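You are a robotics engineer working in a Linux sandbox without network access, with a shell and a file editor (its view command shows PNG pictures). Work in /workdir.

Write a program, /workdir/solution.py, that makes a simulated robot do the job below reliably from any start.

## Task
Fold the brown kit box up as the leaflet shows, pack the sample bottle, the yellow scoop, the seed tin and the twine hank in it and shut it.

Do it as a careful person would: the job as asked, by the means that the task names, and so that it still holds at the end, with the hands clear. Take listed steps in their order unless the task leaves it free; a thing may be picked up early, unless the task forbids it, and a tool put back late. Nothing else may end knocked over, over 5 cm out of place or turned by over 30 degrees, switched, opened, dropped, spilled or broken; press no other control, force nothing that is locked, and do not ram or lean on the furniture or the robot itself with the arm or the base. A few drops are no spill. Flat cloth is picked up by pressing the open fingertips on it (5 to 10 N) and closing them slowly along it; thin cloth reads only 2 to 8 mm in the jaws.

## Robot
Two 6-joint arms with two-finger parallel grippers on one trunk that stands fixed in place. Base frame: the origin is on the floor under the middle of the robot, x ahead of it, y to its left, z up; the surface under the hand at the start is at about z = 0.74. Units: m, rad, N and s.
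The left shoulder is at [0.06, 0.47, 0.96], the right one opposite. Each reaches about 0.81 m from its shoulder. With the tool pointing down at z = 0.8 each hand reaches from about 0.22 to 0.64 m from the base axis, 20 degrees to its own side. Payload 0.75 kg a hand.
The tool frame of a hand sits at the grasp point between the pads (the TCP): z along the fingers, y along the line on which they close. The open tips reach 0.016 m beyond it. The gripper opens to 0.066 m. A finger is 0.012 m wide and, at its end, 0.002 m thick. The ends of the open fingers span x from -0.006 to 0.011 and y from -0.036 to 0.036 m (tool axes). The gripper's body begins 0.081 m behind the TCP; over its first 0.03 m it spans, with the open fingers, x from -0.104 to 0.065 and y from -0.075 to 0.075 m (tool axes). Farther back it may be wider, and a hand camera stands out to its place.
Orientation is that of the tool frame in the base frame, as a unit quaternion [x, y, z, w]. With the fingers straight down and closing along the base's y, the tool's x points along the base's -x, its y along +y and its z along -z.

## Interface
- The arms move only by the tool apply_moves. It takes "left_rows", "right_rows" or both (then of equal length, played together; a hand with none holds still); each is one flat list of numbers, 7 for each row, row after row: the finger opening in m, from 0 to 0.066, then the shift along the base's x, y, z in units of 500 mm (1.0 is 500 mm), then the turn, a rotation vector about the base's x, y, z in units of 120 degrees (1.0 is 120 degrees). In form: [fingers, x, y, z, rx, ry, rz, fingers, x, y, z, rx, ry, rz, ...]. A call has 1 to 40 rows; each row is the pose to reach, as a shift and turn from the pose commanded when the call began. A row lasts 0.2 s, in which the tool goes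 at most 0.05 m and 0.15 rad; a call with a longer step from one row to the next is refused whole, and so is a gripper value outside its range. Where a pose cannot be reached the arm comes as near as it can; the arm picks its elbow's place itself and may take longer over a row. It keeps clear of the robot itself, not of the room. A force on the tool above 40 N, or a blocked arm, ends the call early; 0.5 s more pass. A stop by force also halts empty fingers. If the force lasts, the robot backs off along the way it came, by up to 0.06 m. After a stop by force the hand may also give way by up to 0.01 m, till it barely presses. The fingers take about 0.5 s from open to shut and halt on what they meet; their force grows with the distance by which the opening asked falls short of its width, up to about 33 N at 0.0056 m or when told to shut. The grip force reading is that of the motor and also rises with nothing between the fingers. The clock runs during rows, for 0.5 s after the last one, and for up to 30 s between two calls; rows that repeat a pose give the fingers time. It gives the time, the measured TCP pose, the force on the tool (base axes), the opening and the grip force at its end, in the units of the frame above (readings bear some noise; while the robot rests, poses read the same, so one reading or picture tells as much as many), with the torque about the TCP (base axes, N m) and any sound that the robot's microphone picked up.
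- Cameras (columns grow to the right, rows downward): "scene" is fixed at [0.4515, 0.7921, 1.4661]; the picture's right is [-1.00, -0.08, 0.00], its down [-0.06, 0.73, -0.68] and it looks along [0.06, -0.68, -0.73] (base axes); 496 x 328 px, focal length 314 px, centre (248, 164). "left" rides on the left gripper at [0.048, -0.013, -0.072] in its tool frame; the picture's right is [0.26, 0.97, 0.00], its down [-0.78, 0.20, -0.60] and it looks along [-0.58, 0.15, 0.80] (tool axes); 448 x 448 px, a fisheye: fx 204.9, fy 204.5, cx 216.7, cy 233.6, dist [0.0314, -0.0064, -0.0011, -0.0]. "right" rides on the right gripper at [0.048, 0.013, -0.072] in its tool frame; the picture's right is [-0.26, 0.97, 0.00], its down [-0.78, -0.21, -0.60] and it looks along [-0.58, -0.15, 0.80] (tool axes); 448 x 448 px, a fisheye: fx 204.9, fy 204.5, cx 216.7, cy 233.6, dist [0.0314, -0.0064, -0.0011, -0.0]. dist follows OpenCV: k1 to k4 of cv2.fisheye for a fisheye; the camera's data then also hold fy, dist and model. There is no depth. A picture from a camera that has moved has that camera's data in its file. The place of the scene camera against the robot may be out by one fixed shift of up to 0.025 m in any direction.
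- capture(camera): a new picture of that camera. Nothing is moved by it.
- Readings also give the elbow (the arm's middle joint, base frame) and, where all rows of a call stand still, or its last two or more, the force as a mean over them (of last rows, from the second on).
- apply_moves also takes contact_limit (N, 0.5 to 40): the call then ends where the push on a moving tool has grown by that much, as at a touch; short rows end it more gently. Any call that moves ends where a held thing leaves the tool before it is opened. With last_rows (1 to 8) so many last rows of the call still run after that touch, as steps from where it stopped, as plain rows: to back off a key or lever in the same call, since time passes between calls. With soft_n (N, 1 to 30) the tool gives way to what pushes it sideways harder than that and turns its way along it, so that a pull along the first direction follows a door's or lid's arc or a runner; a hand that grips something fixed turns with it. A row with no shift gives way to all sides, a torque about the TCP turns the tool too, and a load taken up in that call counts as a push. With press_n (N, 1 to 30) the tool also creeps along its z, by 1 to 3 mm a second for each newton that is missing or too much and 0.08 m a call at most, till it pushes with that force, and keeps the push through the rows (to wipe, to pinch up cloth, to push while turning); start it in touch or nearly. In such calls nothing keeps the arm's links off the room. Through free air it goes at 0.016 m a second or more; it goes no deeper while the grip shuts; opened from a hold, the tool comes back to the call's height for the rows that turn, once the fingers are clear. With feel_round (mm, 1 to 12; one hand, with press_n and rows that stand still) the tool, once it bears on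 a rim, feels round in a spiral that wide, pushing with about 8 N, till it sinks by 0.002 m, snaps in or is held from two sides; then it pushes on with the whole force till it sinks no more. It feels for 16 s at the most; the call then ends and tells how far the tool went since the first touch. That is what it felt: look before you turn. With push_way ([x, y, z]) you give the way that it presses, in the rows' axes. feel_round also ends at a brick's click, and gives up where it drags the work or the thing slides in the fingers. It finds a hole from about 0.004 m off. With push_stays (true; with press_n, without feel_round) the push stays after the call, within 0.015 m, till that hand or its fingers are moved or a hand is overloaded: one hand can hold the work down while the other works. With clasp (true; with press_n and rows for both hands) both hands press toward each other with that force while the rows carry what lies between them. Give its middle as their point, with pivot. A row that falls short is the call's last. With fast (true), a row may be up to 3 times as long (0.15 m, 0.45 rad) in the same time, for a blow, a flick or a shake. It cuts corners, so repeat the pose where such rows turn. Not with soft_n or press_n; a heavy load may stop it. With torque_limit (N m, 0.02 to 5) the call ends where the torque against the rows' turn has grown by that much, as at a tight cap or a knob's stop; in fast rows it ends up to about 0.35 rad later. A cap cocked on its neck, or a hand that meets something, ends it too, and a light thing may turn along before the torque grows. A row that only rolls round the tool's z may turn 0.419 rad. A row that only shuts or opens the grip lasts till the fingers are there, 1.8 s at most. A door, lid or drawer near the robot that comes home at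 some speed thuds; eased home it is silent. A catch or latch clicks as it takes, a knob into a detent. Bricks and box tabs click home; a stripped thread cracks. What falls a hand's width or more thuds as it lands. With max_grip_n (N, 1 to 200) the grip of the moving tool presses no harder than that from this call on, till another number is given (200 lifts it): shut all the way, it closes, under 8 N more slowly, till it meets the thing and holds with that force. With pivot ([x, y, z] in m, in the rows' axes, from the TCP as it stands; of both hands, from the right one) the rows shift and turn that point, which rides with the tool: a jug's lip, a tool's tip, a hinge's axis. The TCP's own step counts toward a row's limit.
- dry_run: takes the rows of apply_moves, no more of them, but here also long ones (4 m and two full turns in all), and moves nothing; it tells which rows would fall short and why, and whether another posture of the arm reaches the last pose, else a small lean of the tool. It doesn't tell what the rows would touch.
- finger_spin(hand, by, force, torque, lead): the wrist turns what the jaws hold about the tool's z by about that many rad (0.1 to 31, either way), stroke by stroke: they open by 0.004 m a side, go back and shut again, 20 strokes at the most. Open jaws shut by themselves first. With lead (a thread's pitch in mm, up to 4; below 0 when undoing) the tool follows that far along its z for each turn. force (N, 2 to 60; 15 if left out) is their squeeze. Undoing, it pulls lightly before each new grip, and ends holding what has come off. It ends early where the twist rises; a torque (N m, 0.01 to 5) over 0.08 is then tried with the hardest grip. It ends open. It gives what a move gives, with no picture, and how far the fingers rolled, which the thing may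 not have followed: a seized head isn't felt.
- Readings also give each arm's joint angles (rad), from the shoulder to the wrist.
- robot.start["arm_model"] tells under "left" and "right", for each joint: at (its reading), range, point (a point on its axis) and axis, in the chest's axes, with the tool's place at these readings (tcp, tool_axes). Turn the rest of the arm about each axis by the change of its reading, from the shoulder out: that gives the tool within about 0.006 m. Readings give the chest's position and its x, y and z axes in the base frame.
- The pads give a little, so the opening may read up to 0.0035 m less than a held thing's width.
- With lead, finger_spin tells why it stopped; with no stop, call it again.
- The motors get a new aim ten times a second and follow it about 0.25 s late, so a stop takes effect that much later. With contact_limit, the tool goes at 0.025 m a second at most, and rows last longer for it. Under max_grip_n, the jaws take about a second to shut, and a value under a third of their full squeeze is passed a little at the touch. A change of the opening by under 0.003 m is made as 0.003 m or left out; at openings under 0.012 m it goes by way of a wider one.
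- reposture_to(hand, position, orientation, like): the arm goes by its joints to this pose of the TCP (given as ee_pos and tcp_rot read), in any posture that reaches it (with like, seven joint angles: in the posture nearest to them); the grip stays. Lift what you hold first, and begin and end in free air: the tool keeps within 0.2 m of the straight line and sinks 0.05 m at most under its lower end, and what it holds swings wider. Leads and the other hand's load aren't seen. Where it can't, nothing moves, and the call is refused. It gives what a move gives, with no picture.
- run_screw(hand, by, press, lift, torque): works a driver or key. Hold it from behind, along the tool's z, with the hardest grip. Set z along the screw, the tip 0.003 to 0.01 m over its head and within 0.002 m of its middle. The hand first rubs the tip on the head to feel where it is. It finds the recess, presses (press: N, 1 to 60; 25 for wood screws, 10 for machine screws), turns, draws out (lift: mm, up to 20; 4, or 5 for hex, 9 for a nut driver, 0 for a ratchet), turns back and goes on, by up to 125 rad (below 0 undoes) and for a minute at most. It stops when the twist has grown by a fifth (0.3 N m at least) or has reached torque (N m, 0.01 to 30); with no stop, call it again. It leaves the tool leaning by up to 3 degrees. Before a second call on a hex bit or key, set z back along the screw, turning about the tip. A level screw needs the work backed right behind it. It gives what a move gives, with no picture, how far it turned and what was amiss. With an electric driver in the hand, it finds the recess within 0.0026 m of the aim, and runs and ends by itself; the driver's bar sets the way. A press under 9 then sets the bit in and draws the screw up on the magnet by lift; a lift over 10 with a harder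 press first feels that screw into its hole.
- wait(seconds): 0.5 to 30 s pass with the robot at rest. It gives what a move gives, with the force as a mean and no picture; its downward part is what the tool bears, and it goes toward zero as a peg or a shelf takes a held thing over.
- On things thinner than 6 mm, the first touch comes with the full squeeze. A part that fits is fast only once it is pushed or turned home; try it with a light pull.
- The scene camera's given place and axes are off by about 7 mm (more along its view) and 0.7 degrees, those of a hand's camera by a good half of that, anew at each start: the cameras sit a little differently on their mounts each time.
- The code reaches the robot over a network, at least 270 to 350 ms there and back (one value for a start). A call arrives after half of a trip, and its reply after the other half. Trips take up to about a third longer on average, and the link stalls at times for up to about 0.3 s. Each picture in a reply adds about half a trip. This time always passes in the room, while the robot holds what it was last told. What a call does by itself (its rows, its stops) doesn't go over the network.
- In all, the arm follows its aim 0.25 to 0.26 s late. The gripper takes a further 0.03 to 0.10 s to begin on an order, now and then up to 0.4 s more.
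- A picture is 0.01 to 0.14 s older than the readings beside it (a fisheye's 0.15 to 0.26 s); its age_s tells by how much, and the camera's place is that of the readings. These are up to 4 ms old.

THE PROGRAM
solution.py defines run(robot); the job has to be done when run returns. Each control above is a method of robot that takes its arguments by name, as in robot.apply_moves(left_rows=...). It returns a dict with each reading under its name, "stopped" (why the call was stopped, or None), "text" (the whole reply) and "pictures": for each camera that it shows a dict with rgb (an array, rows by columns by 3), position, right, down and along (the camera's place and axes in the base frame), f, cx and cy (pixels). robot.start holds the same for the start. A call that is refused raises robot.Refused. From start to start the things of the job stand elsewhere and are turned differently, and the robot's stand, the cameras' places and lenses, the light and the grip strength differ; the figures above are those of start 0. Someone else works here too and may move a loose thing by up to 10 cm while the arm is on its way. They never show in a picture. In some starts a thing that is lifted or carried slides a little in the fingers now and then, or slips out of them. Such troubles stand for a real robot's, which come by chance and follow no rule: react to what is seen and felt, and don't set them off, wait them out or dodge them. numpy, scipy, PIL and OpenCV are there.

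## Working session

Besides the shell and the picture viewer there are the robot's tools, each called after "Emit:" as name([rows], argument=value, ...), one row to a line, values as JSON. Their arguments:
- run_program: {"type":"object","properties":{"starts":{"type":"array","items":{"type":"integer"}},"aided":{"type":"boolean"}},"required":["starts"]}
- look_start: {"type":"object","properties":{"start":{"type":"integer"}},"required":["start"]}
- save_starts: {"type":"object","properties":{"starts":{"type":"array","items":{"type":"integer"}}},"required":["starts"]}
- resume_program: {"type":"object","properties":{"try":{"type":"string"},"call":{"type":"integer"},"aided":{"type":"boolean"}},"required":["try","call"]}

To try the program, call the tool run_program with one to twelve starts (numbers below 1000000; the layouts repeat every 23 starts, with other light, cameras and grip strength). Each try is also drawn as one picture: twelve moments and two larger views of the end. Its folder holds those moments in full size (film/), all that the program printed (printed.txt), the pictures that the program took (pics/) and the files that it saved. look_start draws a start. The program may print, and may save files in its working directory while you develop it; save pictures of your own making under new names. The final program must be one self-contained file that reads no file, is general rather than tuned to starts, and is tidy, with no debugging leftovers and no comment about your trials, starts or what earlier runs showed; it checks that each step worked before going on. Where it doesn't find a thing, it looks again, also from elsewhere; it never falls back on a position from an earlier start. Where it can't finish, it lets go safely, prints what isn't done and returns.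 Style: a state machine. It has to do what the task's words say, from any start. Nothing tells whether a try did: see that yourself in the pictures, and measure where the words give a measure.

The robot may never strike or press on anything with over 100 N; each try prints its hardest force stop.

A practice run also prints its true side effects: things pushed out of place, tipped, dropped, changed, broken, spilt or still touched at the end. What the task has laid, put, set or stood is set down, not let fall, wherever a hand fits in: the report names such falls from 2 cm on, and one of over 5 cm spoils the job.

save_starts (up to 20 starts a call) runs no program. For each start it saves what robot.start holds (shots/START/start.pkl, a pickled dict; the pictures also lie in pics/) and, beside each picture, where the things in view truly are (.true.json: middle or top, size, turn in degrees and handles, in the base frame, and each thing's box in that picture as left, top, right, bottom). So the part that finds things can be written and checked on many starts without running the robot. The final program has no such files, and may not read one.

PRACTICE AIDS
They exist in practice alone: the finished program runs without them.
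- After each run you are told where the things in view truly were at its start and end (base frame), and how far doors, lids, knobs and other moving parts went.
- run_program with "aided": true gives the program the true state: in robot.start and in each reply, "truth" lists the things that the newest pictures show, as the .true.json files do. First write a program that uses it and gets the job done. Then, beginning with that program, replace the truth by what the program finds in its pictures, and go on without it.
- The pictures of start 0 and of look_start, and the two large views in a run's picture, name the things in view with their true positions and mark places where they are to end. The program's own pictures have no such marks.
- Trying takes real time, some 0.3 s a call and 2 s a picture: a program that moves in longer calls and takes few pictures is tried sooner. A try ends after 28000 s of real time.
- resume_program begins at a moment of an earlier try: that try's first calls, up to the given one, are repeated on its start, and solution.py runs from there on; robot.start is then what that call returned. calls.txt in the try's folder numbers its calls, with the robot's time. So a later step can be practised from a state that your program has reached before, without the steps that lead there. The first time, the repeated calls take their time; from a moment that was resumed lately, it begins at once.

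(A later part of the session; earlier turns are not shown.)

```bash
cd /workdir && cat src/f_goods.py; cat dev/s_mix.py; cat dev/lay.py; cat mk.sh
```

```text
# ------------------------------------------------------------------------------------------------ the goods
Place = namedtuple('Place', 'centre yaw floor')
WOOD, GREY, WHITE = (228, 186, 128), (168, 166, 150), (245, 245, 232)


def slab(x0, x1, y0, y1):
    return np.array([x0 + 1j * y0, x1 + 1j * y0, x1 + 1j * y1, x0 + 1j * y1])


def oval(x, y, rx, ry):
    return np.array([x + rx * cos(a) + 1j * (y + ry * sin(a)) for a in range(0, 360, 15)])


def tones(rgb):
    """Warmth, greenness and lightness, such that a colour cast only adds to them."""
    logs = np.log(np.asarray(rgb, np.float32) + 25)
    return logs @ np.float32([[1, -0.8, 0.4], [0, 1.6, 0.4], [-1, -0.8, 0.4]])


class Thing:
    """How a thing looks, as coloured prisms (outline, from and to what height, colour), and the means to find it."""

    def __init__(self, length, width, height, parts, grip=0, slot=None):
        self.length, self.width, self.height, self.parts = length, width, height, parts
        self.grip, self.slot = grip, slot  # where along it the jaws take it, and its place in the box

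    def painted(self, ground, slope, scale):
        """Its top view; what lies below its top is shifted as by a camera that looks along the slope."""
        half = np.round((np.array([self.length, self.width]) * 0.58 + 4) * scale).astype(int)
        picture = np.full((6 * half[1] + 3, 6 * half[0] + 3, 3), ground, np.uint8)
        for outline, low, high, colour in self.parts:
            for z, shade in [(z, 0.8) for z in np.arange(low, high, 3)] + [(high, 1)]:
                points = (outline + slope * (z - self.height)) * scale * 3 + complex(*(3 * half + 1))
                cv2.fillConvexPoly(picture, np.int32(np.c_[points.real, points.imag] * 16),
                                   [c * shade for c in colour], shift=4)
        return picture

    def match(self, view, eye, place, reach, scale):
        """Lays the painting over the picture as it would look from above; gives the best likeness and its place."""
        z, turn = place.floor + self.height, spin(place.yaw)
        slope = (place.centre - complex(*eye[0][:2])) / turn / max(eye[0][2] - z, 40) * (reach < 60)
        paintings = [self.painted(ground, slope, scale) for ground in ((WOOD, GREY) if self.height else (GREY,))]
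        shape, rim = np.uint8((paintings[-1] != GREY).any(2)), np.ones((round(self.length * scale / 2.4) | 1,) * 2)
        weight = np.float32(cv2.dilate(shape, rim) - cv2.erode(shape, rim) * (self.height == 0))[1::3, 1::3]
        (h, w), room, weight = weight.shape, int(reach * scale), weight / weight.sum()
        x, y = (np.arange(-(n // 2) - room, n // 2 + room + 1) / scale for n in (w, h))
        flat = place.centre + turn * (x + 1j * y[:, None])
        pixels = view.project(np.dstack([flat.real, flat.imag, np.full(flat.shape, z)]), eye).astype(np.float32)
        plan = cv2.remap(view.without_fingers, pixels[..., 0], pixels[..., 1], cv2.INTER_LINEAR, borderValue=BLANK)
        plan = cv2.GaussianBlur(tones(plan), (0, 0), 0.8)
        plan -= plan.mean((0, 1))
        spread = (cv2.filter2D(plan * plan, -1, weight) - cv2.filter2D(plan, -1, weight) ** 2).sum(2)
        spread, weight, likeness = spread[h // 2:-(h // 2), w // 2:-(w // 2)], weight[..., None], -1
        for painting in paintings:
            painting = cv2.GaussianBlur(tones(painting), (0, 0), 3)[1::3, 1::3]
            painting = painting - (painting * weight).sum((0, 1))
            likeness = np.maximum(likeness, 2 * cv2.matchTemplate(plan, painting * weight, cv2.TM_CCORR)
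                                  / (spread + (painting ** 2 * weight).sum()))
        i, j = np.unravel_index(likeness.argmax(), likeness.shape)
        return likeness[i, j], place._replace(centre=flat[i + h // 2, j + w // 2])

    def find(self, view, eye, near, reach, turn=180):
        """The likeness and place of the best match within reach and turn of a place."""
        scale, found = 34 / self.length, []
        rough = sorted((self.match(view, eye, near._replace(yaw=near.yaw + t), reach, scale)
                        for t in np.arange(-turn, turn + 1, 12)), key=lambda match: -match[0])
        starts = [rough[0][1]] + [place for _, place in rough if abs(place.centre - rough[0][1].centre) > 25
                                  or abs(wrap(place.yaw - rough[0][1].yaw)) > 30][:2]
        for place in starts:
            for step in (8, 4, 2, 1):
                likeness, place = max((self.match(view, eye, place._replace(yaw=place.yaw + t), self.length / 9, scale * 3)
                                       for t in (-step, 0, step)), key=lambda match: match[0])
            found.append((likeness, place))
        return max(found, key=lambda match: match[0])


BOARD = Thing(250, 190, 0, [(slab(-125, 125, -95, 95), 0, 0, WOOD), (slab(-125, 125, 87, 95), 0, 0, (205, 150, 95))])
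GOODS = {
    'sample bottle': Thing(79, 36, 19, [
        (slab(21, 39.5, -8.5, 8.5), 4, 15, (55, 48, 42)), (slab(-39.5, 21.5, -17.5, 17.5), 3, 16, (115, 220, 190)),
        (slab(-33.5, 15.5, -12, 12), 19, 19, WHITE), (slab(-33.5, 14, 6.5, 12), 19, 19, (185, 145, 190)),
        (slab(-31, 13, -0.5, 4), 19, 19, (185, 195, 175))], -8, -38 - 23j),
    'yellow scoop': Thing(88, 40, 19, [
        (oval(-24, 0, 16, 16), 0, 10, (235, 200, 60)), (oval(-24, 0, 20, 20), 16, 19, (248, 228, 105)),
        (slab(-6, 44, -6.5, 6.5), 17, 19, (248, 228, 105)), (oval(-24, 0, 17, 17), 19, 19, (200, 160, 30)),
        (oval(-24, 0, 10, 10), 8, 8, (215, 180, 75))], -24, 36 + 27j),
    'seed tin': Thing(60, 44, 18, [
        (slab(-30, 30, -22, 22), 0, 18, (115, 155, 80)), (slab(-26, 26, -18, 18), 18, 18, WHITE),
        (oval(-15, 1, 8, 11), 18, 18, (135, 185, 100)), (slab(-3, 21, -3, 2), 18, 18, (165, 180, 145)),
        (slab(1, 17, 6, 12), 18, 18, (185, 195, 165))], 0, -51 + 27j),
    'twine hank': Thing(62, 35, 18, [
        (slab(-31, 31, -15, 15), 9, 9, (248, 232, 208)), (slab(-22, 22, -17, 17), 4, 15, (192, 143, 82))], 0, 47 - 23j)}


def find_board(cell):
    for arm, centre in ((cell.left, 430), (cell.right, 450 - 200j), (cell.right, 500 - 50j), (cell.right, 400 - 320j)):
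        cell.overlook(arm, centre)
        view = cell.view(arm)
        likeness, place = BOARD.find(view, cell.box.eye(view, cell.box.x), Place(450 - 160j, 0, TABLE + 10), 250)
        if arm is cell.right:
            cell.park(arm)
        if likeness > 0.5:
            return place
    raise Trouble('the goods board is not to be found')


class Grasp(namedtuple('Grasp', 'lean facing skew')):
    """Jaws across a good: the hand leans along it for reach, and may stand askew where it only moves it nearer."""

    def aim(self, good, place, up=0, grip=None, rows=1):
        R = about_z(math.radians(place.yaw + self.facing + self.skew)) @ about_y(math.radians(self.lean)) @ DOWNWARD
        at = place.centre + spin(place.yaw) * good.grip
        return aim_at(np.array([at.real, at.imag, place.floor + 10 + up]), R, TIPS - 6 * UP, grip, rows)

    def strain(self, arm, good, place):
        """How awkward this grasp is for an arm; endless where it is out of reach."""
        path = [self.aim(good, place, 70), self.aim(good, place)]
        if arm.margin(path) < 0.07:
            return math.inf
        return abs(self.lean) + 1.5 * abs(self.skew) + 8 * abs(arm.joints_for(path[1])[5]) + 1.5 * abs(self.lean > 15)


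STRAIGHT = [Grasp(lean, facing, 0) for lean in range(-25, 26, 5) for facing in (0, 180)]
ASKEW = [Grasp(lean, facing, skew) for lean in range(-45, 31, 5) for facing in (0, 180) for skew in range(-30, 31, 10)]


class Packer:
    """The left hand puts the goods in the box. What it cannot take squarely is first set down where it can."""
    CARRY = 60  # how high above the table a good is carried

    def __init__(self, cell):
        self.cell, self.box = cell, cell.box
        self.places, self.packed = {}, set()

    def in_box(self, points):
        return (points - self.box.centre) / spin(self.box.yaw)

    def floor_at(self, centre):
        local = self.in_box(centre)
        if abs(local.real) < 100 and abs(local.imag) < 66:
            return TABLE + THICK
        return TABLE + 10 * (self.cell.off_board(centre) < 0)

    def spot(self, view, name, near, reach, turn=180):
        """Notes where a good shows in a picture, and tells whether it does."""
        eye = self.box.eye(view, self.box.x)
        likeness, place = GOODS[name].find(view, eye, near, reach, turn)
        if self.floor_at(place.centre) != place.floor:
            likeness, place = GOODS[name].find(view, eye, place._replace(floor=self.floor_at(place.centre)), 20, 12)
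        if likeness > 0.66:
            self.places[name] = place
        return likeness > 0.66

    def search(self):
        """Looks from above, from one place after another, for the goods whose place is not known."""
        cell, board = self.cell, self.cell.board.centre
        for arm, centre in ((cell.right, board), (cell.right, board + 40 + 70j), (cell.left, self.box.centre),
                            (cell.left, 430 + 30j), (cell.right, board - 40 - 70j), (cell.left, self.box.centre + 90j)):
            missing = [name for name in GOODS if name not in self.places]
            if not missing:
                return
            cell.take_over(arm)
            cell.overlook(arm, centre)
            view = cell.view(arm)
            for name in missing:
                self.spot(view, name, Place(centre, 0, self.floor_at(centre)), 190)
        if len(self.places) < len(GOODS):
            raise Trouble('a good is not to be found')

    def slots(self, name):
        centre = self.box.centre + spin(self.box.yaw) * GOODS[name].slot
        return [Place(centre, self.box.yaw + flip, TABLE + THICK) for flip in (0, 180)]

    def straight_grasp(self, name, place):
        """The left hand's best grasp for taking a good from a place into its slot, and its strain."""
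        left, good = self.cell.left, GOODS[name]
        strains = [grasp.strain(left, good, place) for grasp in STRAIGHT]
        return min(((strain + min(grasp.strain(left, good, slot) for slot in self.slots(name)) / 2, grasp)
                    for strain, grasp in zip(strains, STRAIGHT) if strain < math.inf), default=(math.inf, None))

    def plan(self, name):
        """The strain, the arm and the grasp for a good's next move, and whether that ends in the box."""
        cell, place = self.cell, self.places[name]
        strain, grasp = self.straight_grasp(name, place)
        if grasp and strain < math.inf:
            return strain - 100 * (strain < 60), cell.left, grasp, True
        return min(((grasp.strain(arm, GOODS[name], place) + 30, arm, grasp, False)
                    for arm in (cell.right, cell.left) for grasp in ASKEW), key=lambda plan: plan[0])

    def relay_place(self, name, arm, grasp):
        """A free place, wholly on the board or off it, that suits both this grasp and the left hand's next one."""
        cell, good = self.cell, GOODS[name]
        x, y, yaws = (a.ravel() for a in np.meshgrid(np.arange(345, 540, 15), np.arange(-120, 130, 15), np.arange(0, 360, 20)))
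        centres = x + 1j * y
        corners = centres[:, None] + spin(yaws)[:, None] * slab(-good.length / 2, good.length / 2, -32, 32)
        off, local = cell.off_board(corners), self.in_box(corners)
        free = ((off.min(1) > 12) | (off.max(1) < -10)) & (np.maximum(abs(local.real) - 135, -100 - local.imag).min(1) > 0)
        for other, place in self.places.items():
            local = (np.c_[corners, centres] - place.centre) / spin(place.yaw)
            free &= (other == name) | (np.maximum(abs(local.real) - GOODS[other].length / 2, abs(local.imag) - 22).min(1) > 12)
        far = np.maximum(abs(centres - complex(*cell.left.shoulder[:2])), abs(centres - complex(*arm.shoulder[:2])) - 2 * abs(grasp.lean))
        best = math.inf, None
        for k in np.flatnonzero(free)[np.argsort(far[free], kind='stable')][:400]:
            place = Place(centres[k], yaws[k], self.floor_at(centres[k]))
            strain = grasp.strain(arm, good, place) + abs(wrap(yaws[k] - self.places[name].yaw)) / 12 + far[k] / 10
            if strain < best[0]:
                best = min(best, (strain + self.straight_grasp(name, place)[0], place), key=lambda choice: choice[0])
        return best[1]

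    def next_good(self):
        """The good that is easiest to move, of those that have somewhere to go."""
        plans = {name: self.plan(name) for name in GOODS if name not in self.packed}
        for name in sorted(plans, key=lambda name: plans[name][0]):
            _, arm, grasp, final = plans[name]
            if final or self.relay_place(name, arm, grasp):
                return name
        for name in plans:
            del self.places[name]
        raise Trouble('no good can be moved')

    def holds(self, arm, name):
        if not -9 < arm.gap - GOODS[name].width < 10:
            self.places.pop(name, None)
            raise Trouble(f'the {name} is not in the jaws')

    def hover(self, name):
        """Brings a hand over a good and looks whether it still lies there."""
        for _ in range(4):
            strain, arm, grasp, final = self.plan(name)
            if strain == math.inf:
                break
            self.cell.take_over(arm)
            near = self.places.pop(name)
            arm.travel(grasp.aim(GOODS[name], near, 65, OPEN), self.cell.clear_height(arm))
            view = self.cell.view(arm)
            if not (self.spot(view, name, near, 35, 12) or self.spot(view, name, near, 130)):
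                break
            place = self.places[name]
            if abs(place.centre - near.centre) < 16 and abs(wrap(place.yaw - near.yaw)) < 15 and \
                    grasp.strain(arm, GOODS[name], place) < math.inf:
                return arm, grasp, final
        self.places.pop(name, None)
        raise Trouble(f'the {name} is not where a hand can take it')

    def pick(self, name, arm, grasp):
        good, place = GOODS[name], self.places[name]
        opening = good.width + (9 if place.floor == TABLE + THICK else 22 + abs(grasp.skew))
        arm.go(grasp.aim(good, place, 45, opening), grasp.aim(good, place, 12), grasp.aim(good, place, rows=3), HOLD, speed=16)
        arm.go(Aim(grip=0), HOLD, grip_n=10)
        self.holds(arm, name)
        arm.go(grasp.aim(good, place, TABLE + self.CARRY - place.floor), speed=15)
        self.holds(arm, name)

    def slid(self, name, arm, grasp, place):
        """How far along the jaws a held good lies from where it should, with the hand over this place."""
        good, view = GOODS[name], self.cell.view(arm)
        shift = arm.pose()[0] - grasp.aim(good, place).p
        held = Place(place.centre + complex(*shift[:2]), place.yaw, place.floor + shift[2])
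        likeness, seen = good.find(view, self.box.eye(view, self.box.x), held, 16, 0)
        return ((seen.centre - held.centre) / spin(place.yaw)).real if likeness > 0.55 else 0

    def put(self, name, arm, grasp, place):
        """Sets the held good down; the place is asked for anew once the hand is over it."""
        good = GOODS[name]
        arm.travel(grasp.aim(good, place(), TABLE + self.CARRY - place().floor), 0)
        self.holds(arm, name)
        if place().floor == TABLE + THICK:
            self.cell.look(arm)
        along = self.slid(name, arm, grasp, place())
        aimed = place()._replace(centre=place().centre - spin(place().yaw) * along)
        arm.go(grasp.aim(good, aimed, 50), grasp.aim(good, aimed, 24), speed=14)
        arm.go(grasp.aim(good, aimed, 6, rows=3), grasp.aim(good, aimed, -2.5, rows=3), HOLD)
        self.holds(arm, name)
        self.places[name] = place()
        arm.go(grasp.aim(good, aimed, -1, arm.gap + 7, 3), HOLD, grasp.aim(good, aimed, 22, rows=3),
               grasp.aim(good, aimed, 50), grasp.aim(good, aimed, 75, OPEN), HOLD, speed=18, grip_n=FULL_GRIP)

    def check(self, view, names):
        """Counts as packed those of these goods that show inside the box, clear of where the lid's flaps go."""
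        for name in names:
            self.packed.discard(name)
            near, good = self.places.pop(name), GOODS[name]
            if self.spot(view, name, near, 30, 12):
                place = self.places[name]
                corners = self.in_box(place.centre + spin(place.yaw) * np.concatenate([part[0] for part in good.parts]))
                if abs(corners.real).max() < 92 and -49 < corners.imag.min() and corners.imag.max() < 62:
                    self.packed.add(name)

    def all_in(self):
        """A last look at all the goods together."""
        left = self.cell.left
        left.travel(left.aim._replace(p=self.box.world((0, 0, 110)), grip=OPEN), 0)
        self.cell.look(left)
        self.check(self.cell.view(left), list(GOODS))
        return len(self.packed) == len(GOODS)

    def move_one(self):
        self.search()
        name = self.next_good()
        arm, grasp, final = self.hover(name)
        if final:
            flip = np.argmin([grasp.strain(arm, GOODS[name], slot) for slot in self.slots(name)])
            self.pick(name, arm, grasp)
            self.put(name, arm, grasp, lambda: self.slots(name)[flip])
            self.cell.look(arm)
            self.check(self.cell.view(arm), [name])
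        elif relay := self.relay_place(name, arm, grasp):
            self.pick(name, arm, grasp)
            self.put(name, arm, grasp, lambda: relay)

_spot=Packer.spot
def _sp(s,view,name,near,reach,turn=180):
    ok=_spot(s,view,name,near,reach,turn);t=next((t for t in view.rec['truth'] or [] if t['name']==name),None)
    c=complex(*TRUE[name]['centre'][:2])*1000
    if ok and abs(s.places[name].centre-c)<20: return True
    s.places.pop(name,None)
    if t and abs(c-near.centre)<min(reach,150):
        l,p=GOODS[name].find(view,s.box.eye(view,s.box.x),Place(c,t['yaw'],s.floor_at(c)),8,0);det('  helped',name)
        if l>0.4: s.places[name]=p;return True
    return False
Packer.spot=_sp
def limit(owner,name,most):
    f=getattr(owner,name);n=[0]
    def _w(*a,**k):
        n[0]+=1
        if n[0]>most: raise SystemError('too many '+name)
        return f(*a,**k)
    setattr(owner,name,_w)
def setup(job):
    OPT['cap']=1250;log('layout',layout())
    limit(Job,'recover',6);limit(RollOver,'roll',2);limit(Shutting,'shut',2);limit(Pinch,'press_flat',7);limit(Pinch,'fold_up',14)
    if layout() not in (19,10): return
    OPT['cap']=330
    def raise_sides():
        """x"""
        c=job.cell;to=430+340j-spin(job.box.yaw)*50j
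        if abs(job.box.centre-to)>25: c.drag(to)
        return job.pack
    job.raise_sides=raise_sides;job.shut_lid=None
LAY={0: [(573, -21), (574, -127), (488, -13), (489, -123)], 1: [(506, -90), (445, -178), (441, -35), (378, -125)], 2: [(531, -285), (424, -291), (534, -199), (425, -206)], 3: [(431, -17), (534, 12), (446, -101), (552, -71)], 4: [(368, -15), (472, 9), (379, -100), (486, -75)], 5: [(439, -102), (545, -114), (421, -185), (530, -198)], 6: [(425, -279), (432, -173), (510, -293), (517, -183)], 7: [(478, -252), (371, -257), (482, -166), (372, -172)], 8: [(558, -217), (514, -314), (484, -174), (438, -274)], 9: [(399, -105), (364, -206), (322, -69), (286, -173)], 10: [(358, 79), (464, 76), (347, -6), (457, -8)], 11: [(522, -63), (418, -87), (511, 21), (404, -3)], 12: [(359, -277), (321, -177), (442, -255), (403, -152)], 13: [(485, 26), (591, 17), (469, -58), (578, -67)], 14: [(356, -16), (463, -23), (342, -100), (451, -108)], 15: [(427, -404), (321, -396), (442, -320), (333, -311)], 16: [(349, -150), (454, -164), (329, -233), (437, -248)], 17: [(611, -46), (576, -147), (534, -11), (498, -115)], 18: [(531, -333), (488, -236), (612, -306), (567, -205)], 19: [(491, -206), (586, -159), (521, -286), (620, -237)], 20: [(447, -121), (510, -207), (373, -164), (438, -253)], 21: [(475, -239), (373, -207), (508, -161), (404, -128)], 22: [(441, -113), (492, -207), (362, -146), (415, -243)]}

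def layout():
    return min(LAY,key=lambda k:sum(abs(complex(*TRUE[n]['centre'][:2])*1000-complex(*p)) for n,p in zip(GOODS,LAY[k]) if n in TRUE))
_LAST={}
def _more():
    now=truth();ch=[f'{short(k)}{a:.0f}' for k,a in now.items() if abs(a-_LAST.get(k,0))>1.5];_LAST.update({k:a for k,a in now.items() if abs(a-_LAST.get(k,0))>1.5})
    b=TRUE.get('brown kit box')
    if b:
        c=complex(*b['centre'][:2])*1000;d=(c-_LAST.get('c',c))/spin(b['yaw']);_LAST['c']=c
        if abs(d)>2.5: ch.append(f'mv{d.real:.0f},{d.imag:.0f}')
    return ' '.join(ch)
OPT['more']=_more
cd /workdir; cat src/[a-g]_*.py src/z_dev.py "$@" > solution.py
```

```bash
cd /workdir && cat fk/n9.py; cat fk/new.py; wc -l dev/fake.py; sed -n 1,200p dev/fake.py | cut -c1-260
```

```text
# the roll-over from pre-creased states under random conditions
from n6 import *
CASES=[(42,0),(0,50),(23,25),(6,50),(38,6),(3,56)]
def one(a):
    P,seed=a;out=[];r=np.random.default_rng(seed+99);T,I=P.get('TI') or CASES[seed%6]
    with contextlib.redirect_stdout(io.StringIO()):
        lo=P.get('side',80);sets=dict(sideR=r.uniform(lo,lo+2),sideL=r.uniform(lo,lo+2),fearR=P.get('ear',86)+r.uniform(-2,2),fearL=P.get('ear',86)+r.uniform(-2,2),front=r.uniform(41,47),top=T,inner=I)
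        G,job,cell=world(seed,PLACE['inner'][0],sets,P,film=P.get('film',0));f=G['fake'];G['WATCH']=['front','top','inner','fearR','sideR'];box=cell.box
        if P.get('trace'): f.trace=lambda f:cell.robot.n in P['trace'] and G['det']('      ',G['OPT']['more'](),tips(G,cell))
        try:
            cell.hold_down(G['BY_FLAP']);c0=box.centre;G['RollOver'](cell).roll()
            if not f.clicked and box['front']>76: out.append('r');G['press_ridge'](cell)
        except G['Trouble'] as t: out.append('X')
    if P.get('show'): print(open('det.txt').read())
    if P.get('film'): f.sheet([((0,-55,35),0,0,130)],8,190,[x for x in f.frames if P['t'][0]<float(x[0])<P['t'][1]])
    a=f.angles();return f'{T}/{I}:'+''.join(out)+('ok' if f.clicked else f"F{a['front']:.0f}T{a['top']:.0f}I{a['inner']:.0f}")+'!'*f.stops,f.top,f.d.time,f.clicked
def study(sets,seeds=range(12)):
    with Pool(2) as pool:
        for P in sets:
            r=pool.map(one,[(P,s) for s in seeds],1)
            print(sum(x[3] for x in r),' '.join(f'[{s}]'+x[0] for s,x in zip(seeds,r) if not x[0].endswith(':ok')),f'F{np.mean([x[1] for x in r]):.0f} t{np.mean([x[2] for x in r]):.0f}',P,flush=True)
if __name__=='__main__': exec(sys.argv[1])
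# runs the final-form program on the replica; the tracker is replaced by the truth
import os,sys,glob,re
sys.path.insert(0,'/workdir/fk')
from base import load
OLD=load()
import numpy as np
class Refused(Exception): pass
class F2(OLD['Fake']):
    Refused=Refused
    def reply(s,stop=None):
        r=super().reply(stop)
        if s.clicked and not getattr(s,'told',0): s.told=1;r['text']+='\nheard: click, click'
        r['truth']=[dict(t,name=t['name'] if t['name']=='brown kit box' else t['name']) for t in r['truth']]
        return r
def make(tag='',extra=(),board=(450-250j,0),**kw):
    G={'__name__':'new'}
    os.makedirs(f'/workdir/fk/w{tag}',exist_ok=True);os.chdir(f'/workdir/fk/w{tag}')
    for f in sorted(glob.glob('/workdir/src/[a-g]_*.py'))+['/workdir/src/z_dev.py',*extra]: exec(compile(open(f).read(),f,'exec'),G)
    Cell,TRUE,TR=G['Cell'],G['TRUE'],G['TR']
    def look(s,*arms,search=None,rocking=False):
        s.robot.capture(camera=arms[0].name);b=TRUE['brown kit box'];box=s.box
        box.x[:2]=np.array(b['centre'][:2])*1000;box.x[5]+=G['wrap'](b['yaw']-box.x[5]);box.doubts={}
        now=G['truth']()
        for k,a in now.items(): box.x[6+G['NUMBER'][k]]=a+G.get('BIAS',{}).get(k,0)+G.get('NOISE',0)*s.robot.r.rng.normal()*(k in('back','lid','flap'))
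        S=G['SAID'];ch=[f"{G['short'](k)}={a:.0f}" for k,a in now.items() if abs(a-S.get(k,0))>2.5];S.update(now)
        G['det'](f" # {G['who']()} {box.centre.real:.0f},{box.centre.imag:.0f},{G['wrap'](box.yaw):.0f} t{b['tilt']}",*ch,s.robot.r.contacts())
        return True
    Cell.look=Cell.glance=look
    Cell.view=lambda s,arm:s.mounts.setdefault(arm,0)
    G['find_board']=lambda cell:G['Place'](*board,750)
    G['fake']=F2(**kw)
    G['OPT']['more']=lambda:' '.join(f'{k[0]}{a:.0f}' for k,a in G['fake'].angles().items() if k in G.get('WATCH',()))+' '+re.sub(r'\S+-Rf\S+ ?','',G['fake'].contacts())
    return G
153 dev/fake.py
# local replica of the box and the arms; exec'd after lib4.py and trk.py
import mujoco
from scipy.spatial import ConvexHull
CLEN={'front':205,'top':198,'inner':197,'back':205,'lid':193,'flap':180,'side':126.6,'fear':38.5,'bear':38.5,'wing':113}
def fake_xml(mu,mut):
    f=lambda a:' '.join(f'{x:.6g}' for x in np.ravel(a));mesh=''
    def panel(n):
        nonlocal mesh
        parent,at,o,pts=PANELS[n];at=np.array(at,float);P=np.array(pts,float)-at;pa=np.array(PANELS[parent][1],float) if parent else at
        if n[:4] in('base','fron','top','back','lid','side'):
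            g=f'<geom name="{n}" type="box" size="{f(np.r_[np.ptp(P,axis=0)/2,1.5]/1000)}" pos="{f(np.r_[(P.max(0)+P.min(0))/2,0]/1000)}"/>'
        else:
            mesh+=f'<mesh name="{n}" vertex="{f([np.r_[p,z]/1000 for p in P for z in (-1.5,1.5)])}"/>';g=f'<geom name="{n}" type="mesh" mesh="{n}"/>'
        if n=='base': g+='<geom name="strip" type="box" size=".1 .0285 .0015" pos="0 -.0285 0" contype="0" conaffinity="4" mass="0"/>'
        if n=='inner': g+=''.join(f'<geom name="tab{k}" type="box" size=".017 .003 .0015" pos="{k*.056} -.0416 0" contype="4" conaffinity="0" mass="0"/>' for k in (1,-1))
        j=f'<joint name="{n}" axis="{o[1]} {-o[0]} 0" armature="6e-5" damping="0.004" solreffriction="0.004 1" solimpfriction="0.99 0.999 0.001"/>' if parent else '<freejoint name="base"/>'
        return f'<body name="{n}" pos="{f(np.r_[at-pa,0]/1000)}">{j}{g}'+''.join(panel(c) for c in NAMES if PANELS[c][0]==n)+'</body>'
    box=panel('base');arms=act=eq=''
    for k in (1,-1):
        v=[(x,y*k,16) for x in(-.4,9.8) for y in (0,2)]+[(x,2.9*k,-39) for x in(-20,30)]+[(x,25*k,-44) for x in(-8,17)]+[(x,y*k,-70) for x in(-15,25) for y in (8,30)]
        mesh+=f'<mesh name="fin{k}" vertex="{f(np.array(v)/1000)}"/>'
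    for h in SH:
        s=SG[h];ax=[(0,0,s),(0,1,0),(0,1,0),(0,0,s),(0,1,0),(0,0,s)];pos=[SH[h],(0,0,0),(.0596,0,.3),(0,0,.3),(0,0,0),(0,0,0)];a=''
        for i in range(6):
            a+=f'<body pos="{f(pos[i])}" gravcomp="1"><inertial pos="0 0 .05" mass=".3" diaginertia=".001 .001 .001"/><joint name="{h}{i}" axis="{f(ax[i])}" armature="{KJ[i]*0.002}" damping="{KJ[i]*0.1}" frictionloss="{FRIC[i]}" solimpfriction="0.99 0.999 0.00
            act+=f'<position name="{h}{i}" joint="{h}{i}" kp="{KJ[i]}"/>'
        a+=f'<body name="{h}" pos="0 0 .1997" gravcomp="1"><geom name="{h}body" type="box" size=".03 .076 .02" pos="0 0 -.101" mass=".01" contype="{2+8*(h=='left')}" conaffinity="{1+8*(h!='left')}"/><geom name="{h}cambody" type="box" size=".0845 .028 .022" pos
        for k in (1,-1):
            a+=f'<body gravcomp="1"><joint name="{h}f{k}" type="slide" axis="0 {k} 0" armature="1" damping="200" range="0 .033" solreflimit="0.004 1"/><geom name="{h}f{k}" type="mesh" mesh="fin{k}" mass=".05" contype="2" conaffinity="1" priority="1" friction="
            act+=f'<position name="{h}f{k}" joint="{h}f{k}" kp="6600" forcerange="-33 33"/>'
        eq+=f'<joint joint1="{h}f1" joint2="{h}f-1" solref="0.004 1" solimp="0.99 0.999 0.001"/>';arms+=a+'</body>'*7
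    return f'''<mujoco><compiler angle="radian"/><option timestep="0.002" integrator="implicitfast" cone="elliptic" impratio="80" iterations="30" tolerance="1e-7"/>
<default><geom density="170" friction="{mu}" solref="0.004 1" solimp="0.98 0.995 0.001"/></default><asset>{mesh}</asset>
<worldbody><geom name="table" type="plane" size="2 2 .1" pos="0 0 .74"/>{box}{arms}</worldbody><equality>{eq}</equality><actuator>{act}</actuator></mujoco>'''
class Fake:
    def __init__(s,c=(0.44,0.35),yaw=156,sets={},mu=0.6,mut=0.75,M=1.3,grip=30,hands={},seed=0,film=0,k={},click=False,shown=1.15):
        s.m=m=mujoco.MjModel.from_xml_string(fake_xml(mu,mut));s.d=d=mujoco.MjData(m);s.rng=np.random.default_rng(seed);s.gs=grip;s.own={};s.shown=shown;s.top=0;s.cap=200;s.film=film;s.frames=[];s.next=0
        s.J=np.array([m.joint(n).id for n in NAMES[1:]]);s.Q=m.jnt_qposadr[s.J];s.V=m.jnt_dofadr[s.J];s.M0=np.array([CLEN[n.rstrip('LR')]*M/1000*k.get(n,1) for n in NAMES[1:]])
        s.rest=np.array([sets.get(n,sets.get(n.rstrip('LR'),0.)) for n in NAMES[1:]],float);d.qpos[s.Q]=np.radians(s.rest+[sets.get(n.rstrip('LR')+'+',0) for n in NAMES[1:]]);m.dof_frictionloss[s.V]=0.07*s.M0
        d.qpos[:7]=[c[0],c[1],0.7415,math.cos(rad(yaw/2)),0,0,math.sin(rad(yaw/2))];s.A={};s.hard=0;s.stops=0;s.clicked=False;s.peak=s.rest.copy()
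        for h in SH:
            p,R=hands.get(h,(np.array([0.38,0.25*-SG[h],0.95]),DOWN));q=ik(h,p,R);i=m.joint(h+'0');a=m.actuator(h+'0').id
            s.A[h]=dict(q=slice(i.qposadr[0],i.qposadr[0]+6),f=i.qposadr[0]+6,a=a,qc=q-sag(h,q),g=0.066);A=s.A[h];A['cmd']=fk(h,A['qc'])
            d.qpos[A['q']]=q;d.qpos[A['f']:A['f']+2]=0.033
        goal=s.rest.copy();k=IDX['front']-1
        if click:
            s.clicked=True
            for n in('front','top','inner'): d.qpos[s.Q[IDX[n]-1]]=math.pi/2
        elif goal[k]:
            d.qpos[s.Q[k]]=0
            for f in np.linspace(0,1,25): s.rest=goal.copy();s.rest[k]*=f;s.run(0.02)
        s.run(0.4);s.start=s.reply()
    def creases(s):
        th=np.degrees(s.d.qpos[s.Q]);s.peak=np.maximum(s.peak,th);s.rest=np.minimum(np.maximum(s.rest,np.minimum(0.58*th-6.5,th-11.2)),np.where(th<0,np.maximum(0.58*th+6.5,th+11.2),th+13))
        span=np.where(th>s.rest,np.maximum((s.rest+6.5)/0.58-s.rest,11.2),np.maximum(((abs(s.rest)+6.5)/0.58-abs(s.rest))*np.where(s.rest<0,1,0.6),13))
        s.m.jnt_stiffness[s.J]=s.M0/np.radians(span);s.m.qpos_spring[s.Q]=np.radians(s.rest)
        if s.clicked:
            for n in('front','top','inner'): s.m.jnt_stiffness[s.J[IDX[n]-1]]=4;s.m.qpos_spring[s.Q[IDX[n]-1]]=math.pi/2
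        else:
            t=s.tab()
            if max(abs(th[IDX[n]-1]-90) for n in('front','top','inner'))<9: s.clicked=True
    def tab(s):
        b,i=s.d.body('base'),s.d.body('inner');return b.xmat.reshape(3,3)[:,1:].T@(i.xpos+i.xmat.reshape(3,3)@[0,-.042,0]-b.xpos)*1000+[0,1.5]
    def wrench(s,h):
        A=s.A[h];q=s.d.qpos[A['q']];w=np.linalg.solve(jac(h,q).T,-s.shown*SHOWN*A.get('z',0)-bias(q));w[3:]*=0.1
        return A.get('ext',0)+w
    def true(s,h):
        d=s.d;w=np.zeros(6);f=np.zeros(6);own=s.own.setdefault(h,[g for g in range(s.m.ngeom) if s.m.geom(g).name.startswith(h)]);p=d.body(h).xpos
        on=np.isin(d.contact.geom,own)
        for i in np.flatnonzero(on[:,0]!=on[:,1]):
            c=d.contact[i];mujoco.mj_contactForce(s.m,d,i,f);F=c.frame.reshape(3,3).T@f[:3]*(1 if on[i,1] else -1);w+=np.r_[F,np.cross(c.pos-p,F)]
        return w
    def run(s,T,to={},watch=False):
        n=max(1,round(T/0.02));d=s.d;Fs=[];st={h:s.A[h]['qc']+sag(h,s.A[h]['qc']) for h in SH};en={h:to[h]+sag(h,to[h]) if h in to else st[h] for h in SH}
        for i in range(1,n+1):
            for h,A in s.A.items():
                d.ctrl[A['a']:A['a']+6]=st[h]+(en[h]-st[h])*i/n;d.ctrl[A['a']+6:A['a']+8]=A['g']/2
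                F=min(s.gs,A.get('cap',200));s.m.actuator_forcerange[A['a']+6:A['a']+8]=[-F,33]
            v0=d.qvel.copy();q0=d.qpos.copy();fr=np.zeros(s.m.nv)
            for k in (0,1): s.creases();mujoco.mj_step(s.m,d,5);e=slice(d.ne,d.ne+d.nf);fr[d.efc_id[e]]+=d.efc_force[e]/2
            if i>n-5:
                for h,A in s.A.items():
                    V=slice(A['q'].start-1,A['q'].stop-1);q=(d.qpos[A['q']]+q0[A['q']])/2
                    t=KJ*(d.ctrl[A['a']:A['a']+6]-q-0.1*(d.qpos[A['q']]-q0[A['q']])/0.02)+fr[V];A['sum']=t+A['sum']*(i>n-4) if 'sum' in A else t
                    if i==n: A['ext']=np.linalg.solve(jac(h,q).T,-A['sum']/min(n,5))
            for h,A in s.A.items(): q=d.qpos[A['q']].copy();A['z']=np.clip(A.get('z',0)+(q-A.get('q0',q))/2e-4,-1,1);A['q0']=q
            if s.film and d.time>=s.next: s.next=d.time+s.film;s.snap()
        for h in to: s.A[h]['qc']=to[h]
        F=max(np.linalg.norm(s.wrench(h)[:3]) for h in to) if watch else 0;s.top=max(s.top,F);return F>39
    def angles(s): return dict(zip(NAMES[1:],np.degrees(s.d.qpos[s.Q])))
    def reply(s,stop=None):
        d=s.d;r=dict(clock=round(d.time,1),stopped=stop,text='stopped '+stop if stop else 'clock')
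        for h,A in s.A.items():
            q=d.qpos[A['q']].copy();p,R=fk(h,q);w=s.wrench(h)
            r.update({h+'_ee_pos':p,h+'_joint angles':np.insert(q,2,0),h+'_contact_force':w[:3],h+'_moment':w[3:]+np.cross(0.1997*R[:,2],w[:3]),h+'_gripper_width':round(float(d.qpos[A['f']]*2),4),h+'_grasp_force':round(float(max(0,-d.actuator_force[A['a']+6]))
        R=d.body('base').xmat.reshape(3,3)
        r['truth']=[dict(name='brown kit box',centre=list(d.qpos[:3]),yaw=math.degrees(math.atan2(R[1,0],R[0,0])),tilt=round(math.degrees(math.acos(min(1,R[2,2])))))]+[dict(name=TRUTH[n],now=round(float(a),1)) for n,a in s.angles().items()]
        r['pictures']={c:None for c in('left','right','scene')};return r
    def capture(s,camera): s.run(0.2);return s.reply()
    def wait(s,seconds): s.run(seconds);return s.reply()
    def reposture_to(s,hand,position,orientation,like=None):
        R=Rot.from_quat(orientation).as_matrix();q=ik(hand,position,R);s.run(1.5,{hand:q});s.A[hand]['cmd']=(np.array(position),R);s.run(0.5);return s.reply()
    def apply_moves(s,left_rows=None,right_rows=None,max_grip_n=None,**k):
        rows={h:np.reshape(x,(-1,7)) for h,x in (('left',left_rows),('right',right_rows)) if x is not None};base={h:s.A[h]['cmd'] for h in rows};stop=None
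        for i in range(len(next(iter(rows.values())))):
            to={}
            for h,x in rows.items():
                A=s.A[h];A['cmd']=(base[h][0]+x[i,1:4]*0.5,mat(x[i,4:]*rad(120))@base[h][1]);q=ik(h,*A['cmd'],A['qc']);to[h]=A['qc'] if q is None else q
                if max_grip_n: A['cap']=max_grip_n
                dg=x[i,0]-A['g']
                if abs(dg)>=0.0015: A['g']+=np.sign(dg)*max(abs(dg),0.003)
            hit=s.run(0.2,to,True)
            if getattr(s,'trace',0): s.trace(s)
            if hit:
                stop=f'in row {i+1}: the force on the tool passed its limit';s.stops+=1;print('   STOP',s.contacts(),[s.wrench(h)[:3].round() for h in rows],s.d.qpos[s.A['left']['q']].round(2))
                for h in rows: A=s.A[h];q=s.d.qpos[A['q']].copy();A['qc']=q-sag(h,q);A['cmd']=fk(h,A['qc'])
                break
        s.run(0.5);return s.reply(stop)
    def contacts(s,least=0.8):
        out={};f=np.zeros(6)
        for i,c in enumerate(s.d.contact):
            mujoco.mj_contactForce(s.m,s.d,i,f);k='-'.join(s.m.geom(g).name.replace('left','L').replace('right','R') for g in c.geom);out[k]=out.get(k,0)+f[0]
        return ' '.join(f'{k}:{v:.0f}' for k,v in out.items() if v>least and 'table' not in k)
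    def snap(s,tag=''):
        b=s.d.body('base');s.frames.append((tag or f'{s.d.time:.1f}',s.d.geom_xpos.copy(),s.d.geom_xmat.copy(),b.xpos.copy(),b.xmat.copy()))
    def sheet(s,views,W=6,S=260,frames=None,name='v/f.png'):
        m=s.m;shapes={}
        for g in range(1,m.ngeom):
            if m.geom(g).name.endswith('body'): continue
            if m.geom_type[g]==6: V=np.array([(x,y,z) for x in(-1,1) for y in(-1,1) for z in(-1,1)])*m.geom_size[g]
            else: k=m.geom_dataid[g];V=m.mesh_vert[m.mesh_vertadr[k]:m.mesh_vertadr[k]+m.mesh_vertnum[k]].astype(float)
            shapes[g]=(V,ConvexHull(V))
        ims=[];yy,xx=np.mgrid[:S,:S]
        for tag,P,Rm,c,Rb in (frames or s.frames):
            for at,az,el,span in views:
                Rb=Rb.reshape(3,3);y=math.atan2(Rb[1,0],Rb[0,0]);o=np.r_[c[:2],.74]+Rz(y)@np.array(at)/1000;e=Rz(y+rad(az))@[math.cos(rad(el)),0,math.sin(rad(el))];r=unit(np.cross(UP,e));C=np.array([r,-np.cross(e,r),e])
                im=np.full((S,S,3),235,np.uint8);Z=np.full((S,S),-1e9);ID=np.zeros((S,S),np.int32)
                for g,(V,H) in shapes.items():
                    R=C@Rm[g].reshape(3,3);X=(V@R.T+C@(P[g]-o))*1000*S/span+[S/2,S/2,0];n=m.geom(g).name
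                    col=np.array((90,90,90) if n[:4] in('left','righ') else {'fear':(60,190,60),'bear':(60,190,60),'top':(40,40,230),'inne':(230,140,60),'wing':(200,60,200),'flap':(40,200,220)}.get(n[:4],(90,140,190)))
                    for t,eqn in zip(H.simplices,H.equations):
                        N=R@eqn[:3]
                        if N[2]<0.004: continue
                        mk=np.zeros((S,S),np.uint8);cv2.fillConvexPoly(mk,np.round(X[t,:2]*16).astype(np.int32),1,8,4);z=np.clip(X[t[0],2]-(N[0]*(xx-X[t[0],0])+N[1]*(yy-X[t[0],1]))/N[2],X[t,2].min(),X[t,2].max());ok=(mk>0)&(z>Z)
                        if el==0 and n[:4] in('side',) and az in(0,180): continue
                        Z[ok]=z[ok];im[ok]=col*(0.62+0.38*abs(N@[0.35,-0.6,0.72]));ID[ok]=g
                im[(ID!=np.roll(ID,1,0))|(ID!=np.roll(ID,1,1))]//=2;cv2.putText(im,str(tag),(2,12),0,0.45,(0,0,0),1);im[-1]=0;im[:,-1]=0;ims.append(im)
        while len(ims)%W: ims.append(ims[0]*0)
        cv2.imwrite('/workdir/'+name,np.vstack([np.hstack(ims[i:i+W]) for i in range(0,len(ims),W)]))
def fake_look(B,h,tag='',aid=True):
    B.cap(h,str(tag));T=B.trk;b=B.T['brown kit box'];T.x[:3]=b['centre'][0]*1000,b['centre'][1]*1000,740;T.x[5]=b['yaw']
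    for n,w in TRUTH.items(): T.x[6+IDX[n]]=B.T[w]['now']
    return 200,0.9
```

```bash
cd /workdir && ls runs | tail -8; cat runs/072_start27/out.txt; grep -n "c16[5-9] \|c1[7-9][0-9] \|c20[0-9] \|c21[0-9] " runs/072_start27/det.txt | cut -c1-150
```

```text
071_start3
072_start23
072_start24
072_start25
072_start27
072_start28
072_start33
072_start42
layout 4
drag  c5 t8+12 
fold_up left side psi173 r324 c10 t20+48 ls=71 
carry  c34 t69+19 
  ! stopped in row 2 (left hand): the force on the tool passed its limit at 47 N (the readings
press_flat left side psi118 r393 c40 t88+29 ls=91(-28) lfe=-36(+10) lbe=-36 
press_flat left side psi119 r397 c55 t117+31 ls=94 lfe=-41(-5) lbe=-41 
carry  c69 t148+13 
fold_up right side psi88 r470 c74 t161+49 rs=70 
press_flat right side psi87 r470 c98 t210+24 rs=81 rfe=-7 rbe=-7 
press_flat right side psi86 r469 c110 t234+31 rs=91 rfe=-36 rbe=-36 lfe=-34(-9) 
carry  c124 t265+14 
turn_ear right front ear c135 t290+20 rfe=86 
turn_ear left front ear c142 t310+24 ls=89 lfe=86 
fold_up inner psi69 r432 c149 t334+32 T=4 I=19 
curl inner c166 t366+22 T=9(+18) I=46(-20) 
fold_up front psi75 r413 c174 t388+36 F=45 
roll  c191 t424+36 F=50 I=38 
roll  c209 t461+40 F=45 I=44 
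ABORT too many roll
end t501 F=45 T=7 I=44 rs=87 rfe=86 rbe=-36 ls=88 lfe=86 lbe=-41 ttle:-82,343,19,37 coop:-167,279,19,37  tin:-126,417,19,37 hank:-214,350,19,37
171:   c165 leave l -9,-22,130 -9,-88,130 e3 F13/-5 g65.9/66/0 
174:   c167 curl l 0,-117,69 0,-158,54 e1 F5/2 g44.0/44/0 
176:   c169 curl l -0,-75,4.5 -1,-121,3.9 e10 F22/22 g45.9/44/5 F11 T18 I45
178:   c171 curl l -1,-74,0.9 -1,-105,37 e3 F18/17 g47.5/49/0 F0 T22 I88
179:   c172 curl l -3,-76,6 -3,-142,6 e3 F9/-9 g65.9/66/0 T9 I46
180:   c173 leave l -3,-20,132 -2,-86,132 e3 F9/-3 g65.9/66/0 
182:curl inner c166 t366+22 T=9(+18) I=46(-20) 
183:   c175 hover l -1,-83,69 -1,-149,69 e2 F10/3 g65.9/66/0 
185:   c177 hover l 0,-56,10 1,-122,11 e4 F15/-6 g65.9/66/0 F3 T12 I64
186:   c178 land l 0,-56,3.0 0,-122,2.6 e3 F19/19 g65.9/66/0 I62
188:   c180 bite l 2,-57,4.7 2,-118,4.1 e1 F26/23 g61.6/51/9 T14 I66
189:   c181 roll_up l 1,-57,4.7 1,-114,20 e1 F24/10 g59.9/51/9 F22 T16
190:   c182 roll_up l 1,-56,5 1,-105,36 e1 F29/27 g57.2/51/9 F43
191:   c183 lower l 0,-56,9 -0,-122,7 e1 F9/2 g65.9/66/0 F18 T9 I46
193:   c185 land l 1,-51,3.3 1,-117,2.6 e1 F19/19 g65.9/66/0 I50
195:   c187 roll_up l 1,-50,3.6 1,-101,26 e1 F27/26 g55.9/53/9 F54 T11 I52
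196:   c188 roll_up l 1,-49,4.1 1,-78,38 e2 F26/23 g44.3/45/0 F91 I47 rfe91 lfe91
197:   c189 lower l 0,-50,11 0,-116,9 e2 F12/2 g65.9/66/0 F45 T9 rfe86 lfe86
198:   c190 leave l 1,23,181 1,-43,181 e4 F9/-9 g65.9/66/0 
200:fold_up front psi75 r413 c174 t388+36 F=45 
201:   c192 sweep l 1,-44,98 1,-110,98 e2 F5/4 g65.9/66/0 
203:   c194 sweep l 0,-45,22 0,-111,23 e1 F6/4 g65.9/66/0 
204:   c195 sweep l 0,-1,34 1,-67,34 e4 F6/-2 g65.9/66/0 F89 rfe90 lfe90
205:   c196 trim l 1,-1,35 1,-67,35 e4 F7/-3 g65.9/66/0 B2
206:   c197 sweep l -0,-42,102 -1,-70,42 e4 F11/3 g65.9/66/0 F68 L4 rfe88 lfe87
207:   c198 trim l -0,-42,102 -1,-70,42 e4 F6/4 g65.9/66/0 
208:   c199 sweep l 0,-59,71 0,-75,36 e6 F10/4 g38.6/38/6 F25 T16 I110 rfe86 lfe86
209:   c200 sweep l 2,-31,40 3,-68,29 e8 F10/-2 g38.1/39/1 F57 T9 I58
210:   c201 trim l 3,-31,40 3,-68,29 e8 F7/-6 g38.1/39/1 
211:   c202 sweep l 4,-41,21 4,-69,21 e6 F8/-3 g28.6/29/1 F72 rs88 rfe88 lfe88
212:   c203 trim l 4,-41,21 4,-69,21 e7 F6/-6 g28.6/29/0 
213:   c204 squeeze_home l 2,-45,6 2,-73,10 e4 F3/-0 g28.6/30/1 F83 L-0
214:   c205 squeeze_home l 0,-66,13 0,-68,13 e6 F10/-1 g2.2/0/30 T0 I17
215:   c206 squeeze_home l 0,-65,11 0,-68,11 e2 F6/2 g2.4/0/30 F91 rfe90 lfe90
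216:   c207 roll l -2,-41,28 -2,-91,33 e2 F8/-8 g50.2/50/0 F58 T7 I37 rfe86 lfe86
217:   c208 roll l -1,-19,114 -1,-85,114 e4 F8/-8 g65.9/66/0 F50
219:roll  c191 t424+36 F=50 I=38 
220:   c210 sweep l 3,-42,101 3,-108,101 e3 F5/5 g65.9/66/0 
222:   c212 sweep l 0,-44,26 0,-110,26 e2 F6/5 g65.9/66/0 
223:   c213 sweep l -0,-1,35 -0,-67,35 e3 F5/-1 g65.9/66/0 F91 rfe90 lfe90
224:   c214 trim l -0,-1,35 -1,-67,35 e3 F4/-2 g65.9/66/0 
225:   c215 sweep l -2,-42,100 -2,-71,40 e3 F11/3 g65.9/66/0 F66 I39 L4 rfe87 lfe87
226:   c216 trim l -1,-42,100 -2,-71,40 e3 F7/4 g65.9/66/0 
228:   c218 sweep l 0,-56,65 0,-71,32 e7 F9/5 g36.5/38/5 F19 T15 I110
229:   c219 sweep l 4,-26,35 4,-64,23 e14 F7/-5 g40.2/39/0 F54 T9 I59 mv2,5
240:roll  c209 t461+40 F=45 I=44 
```

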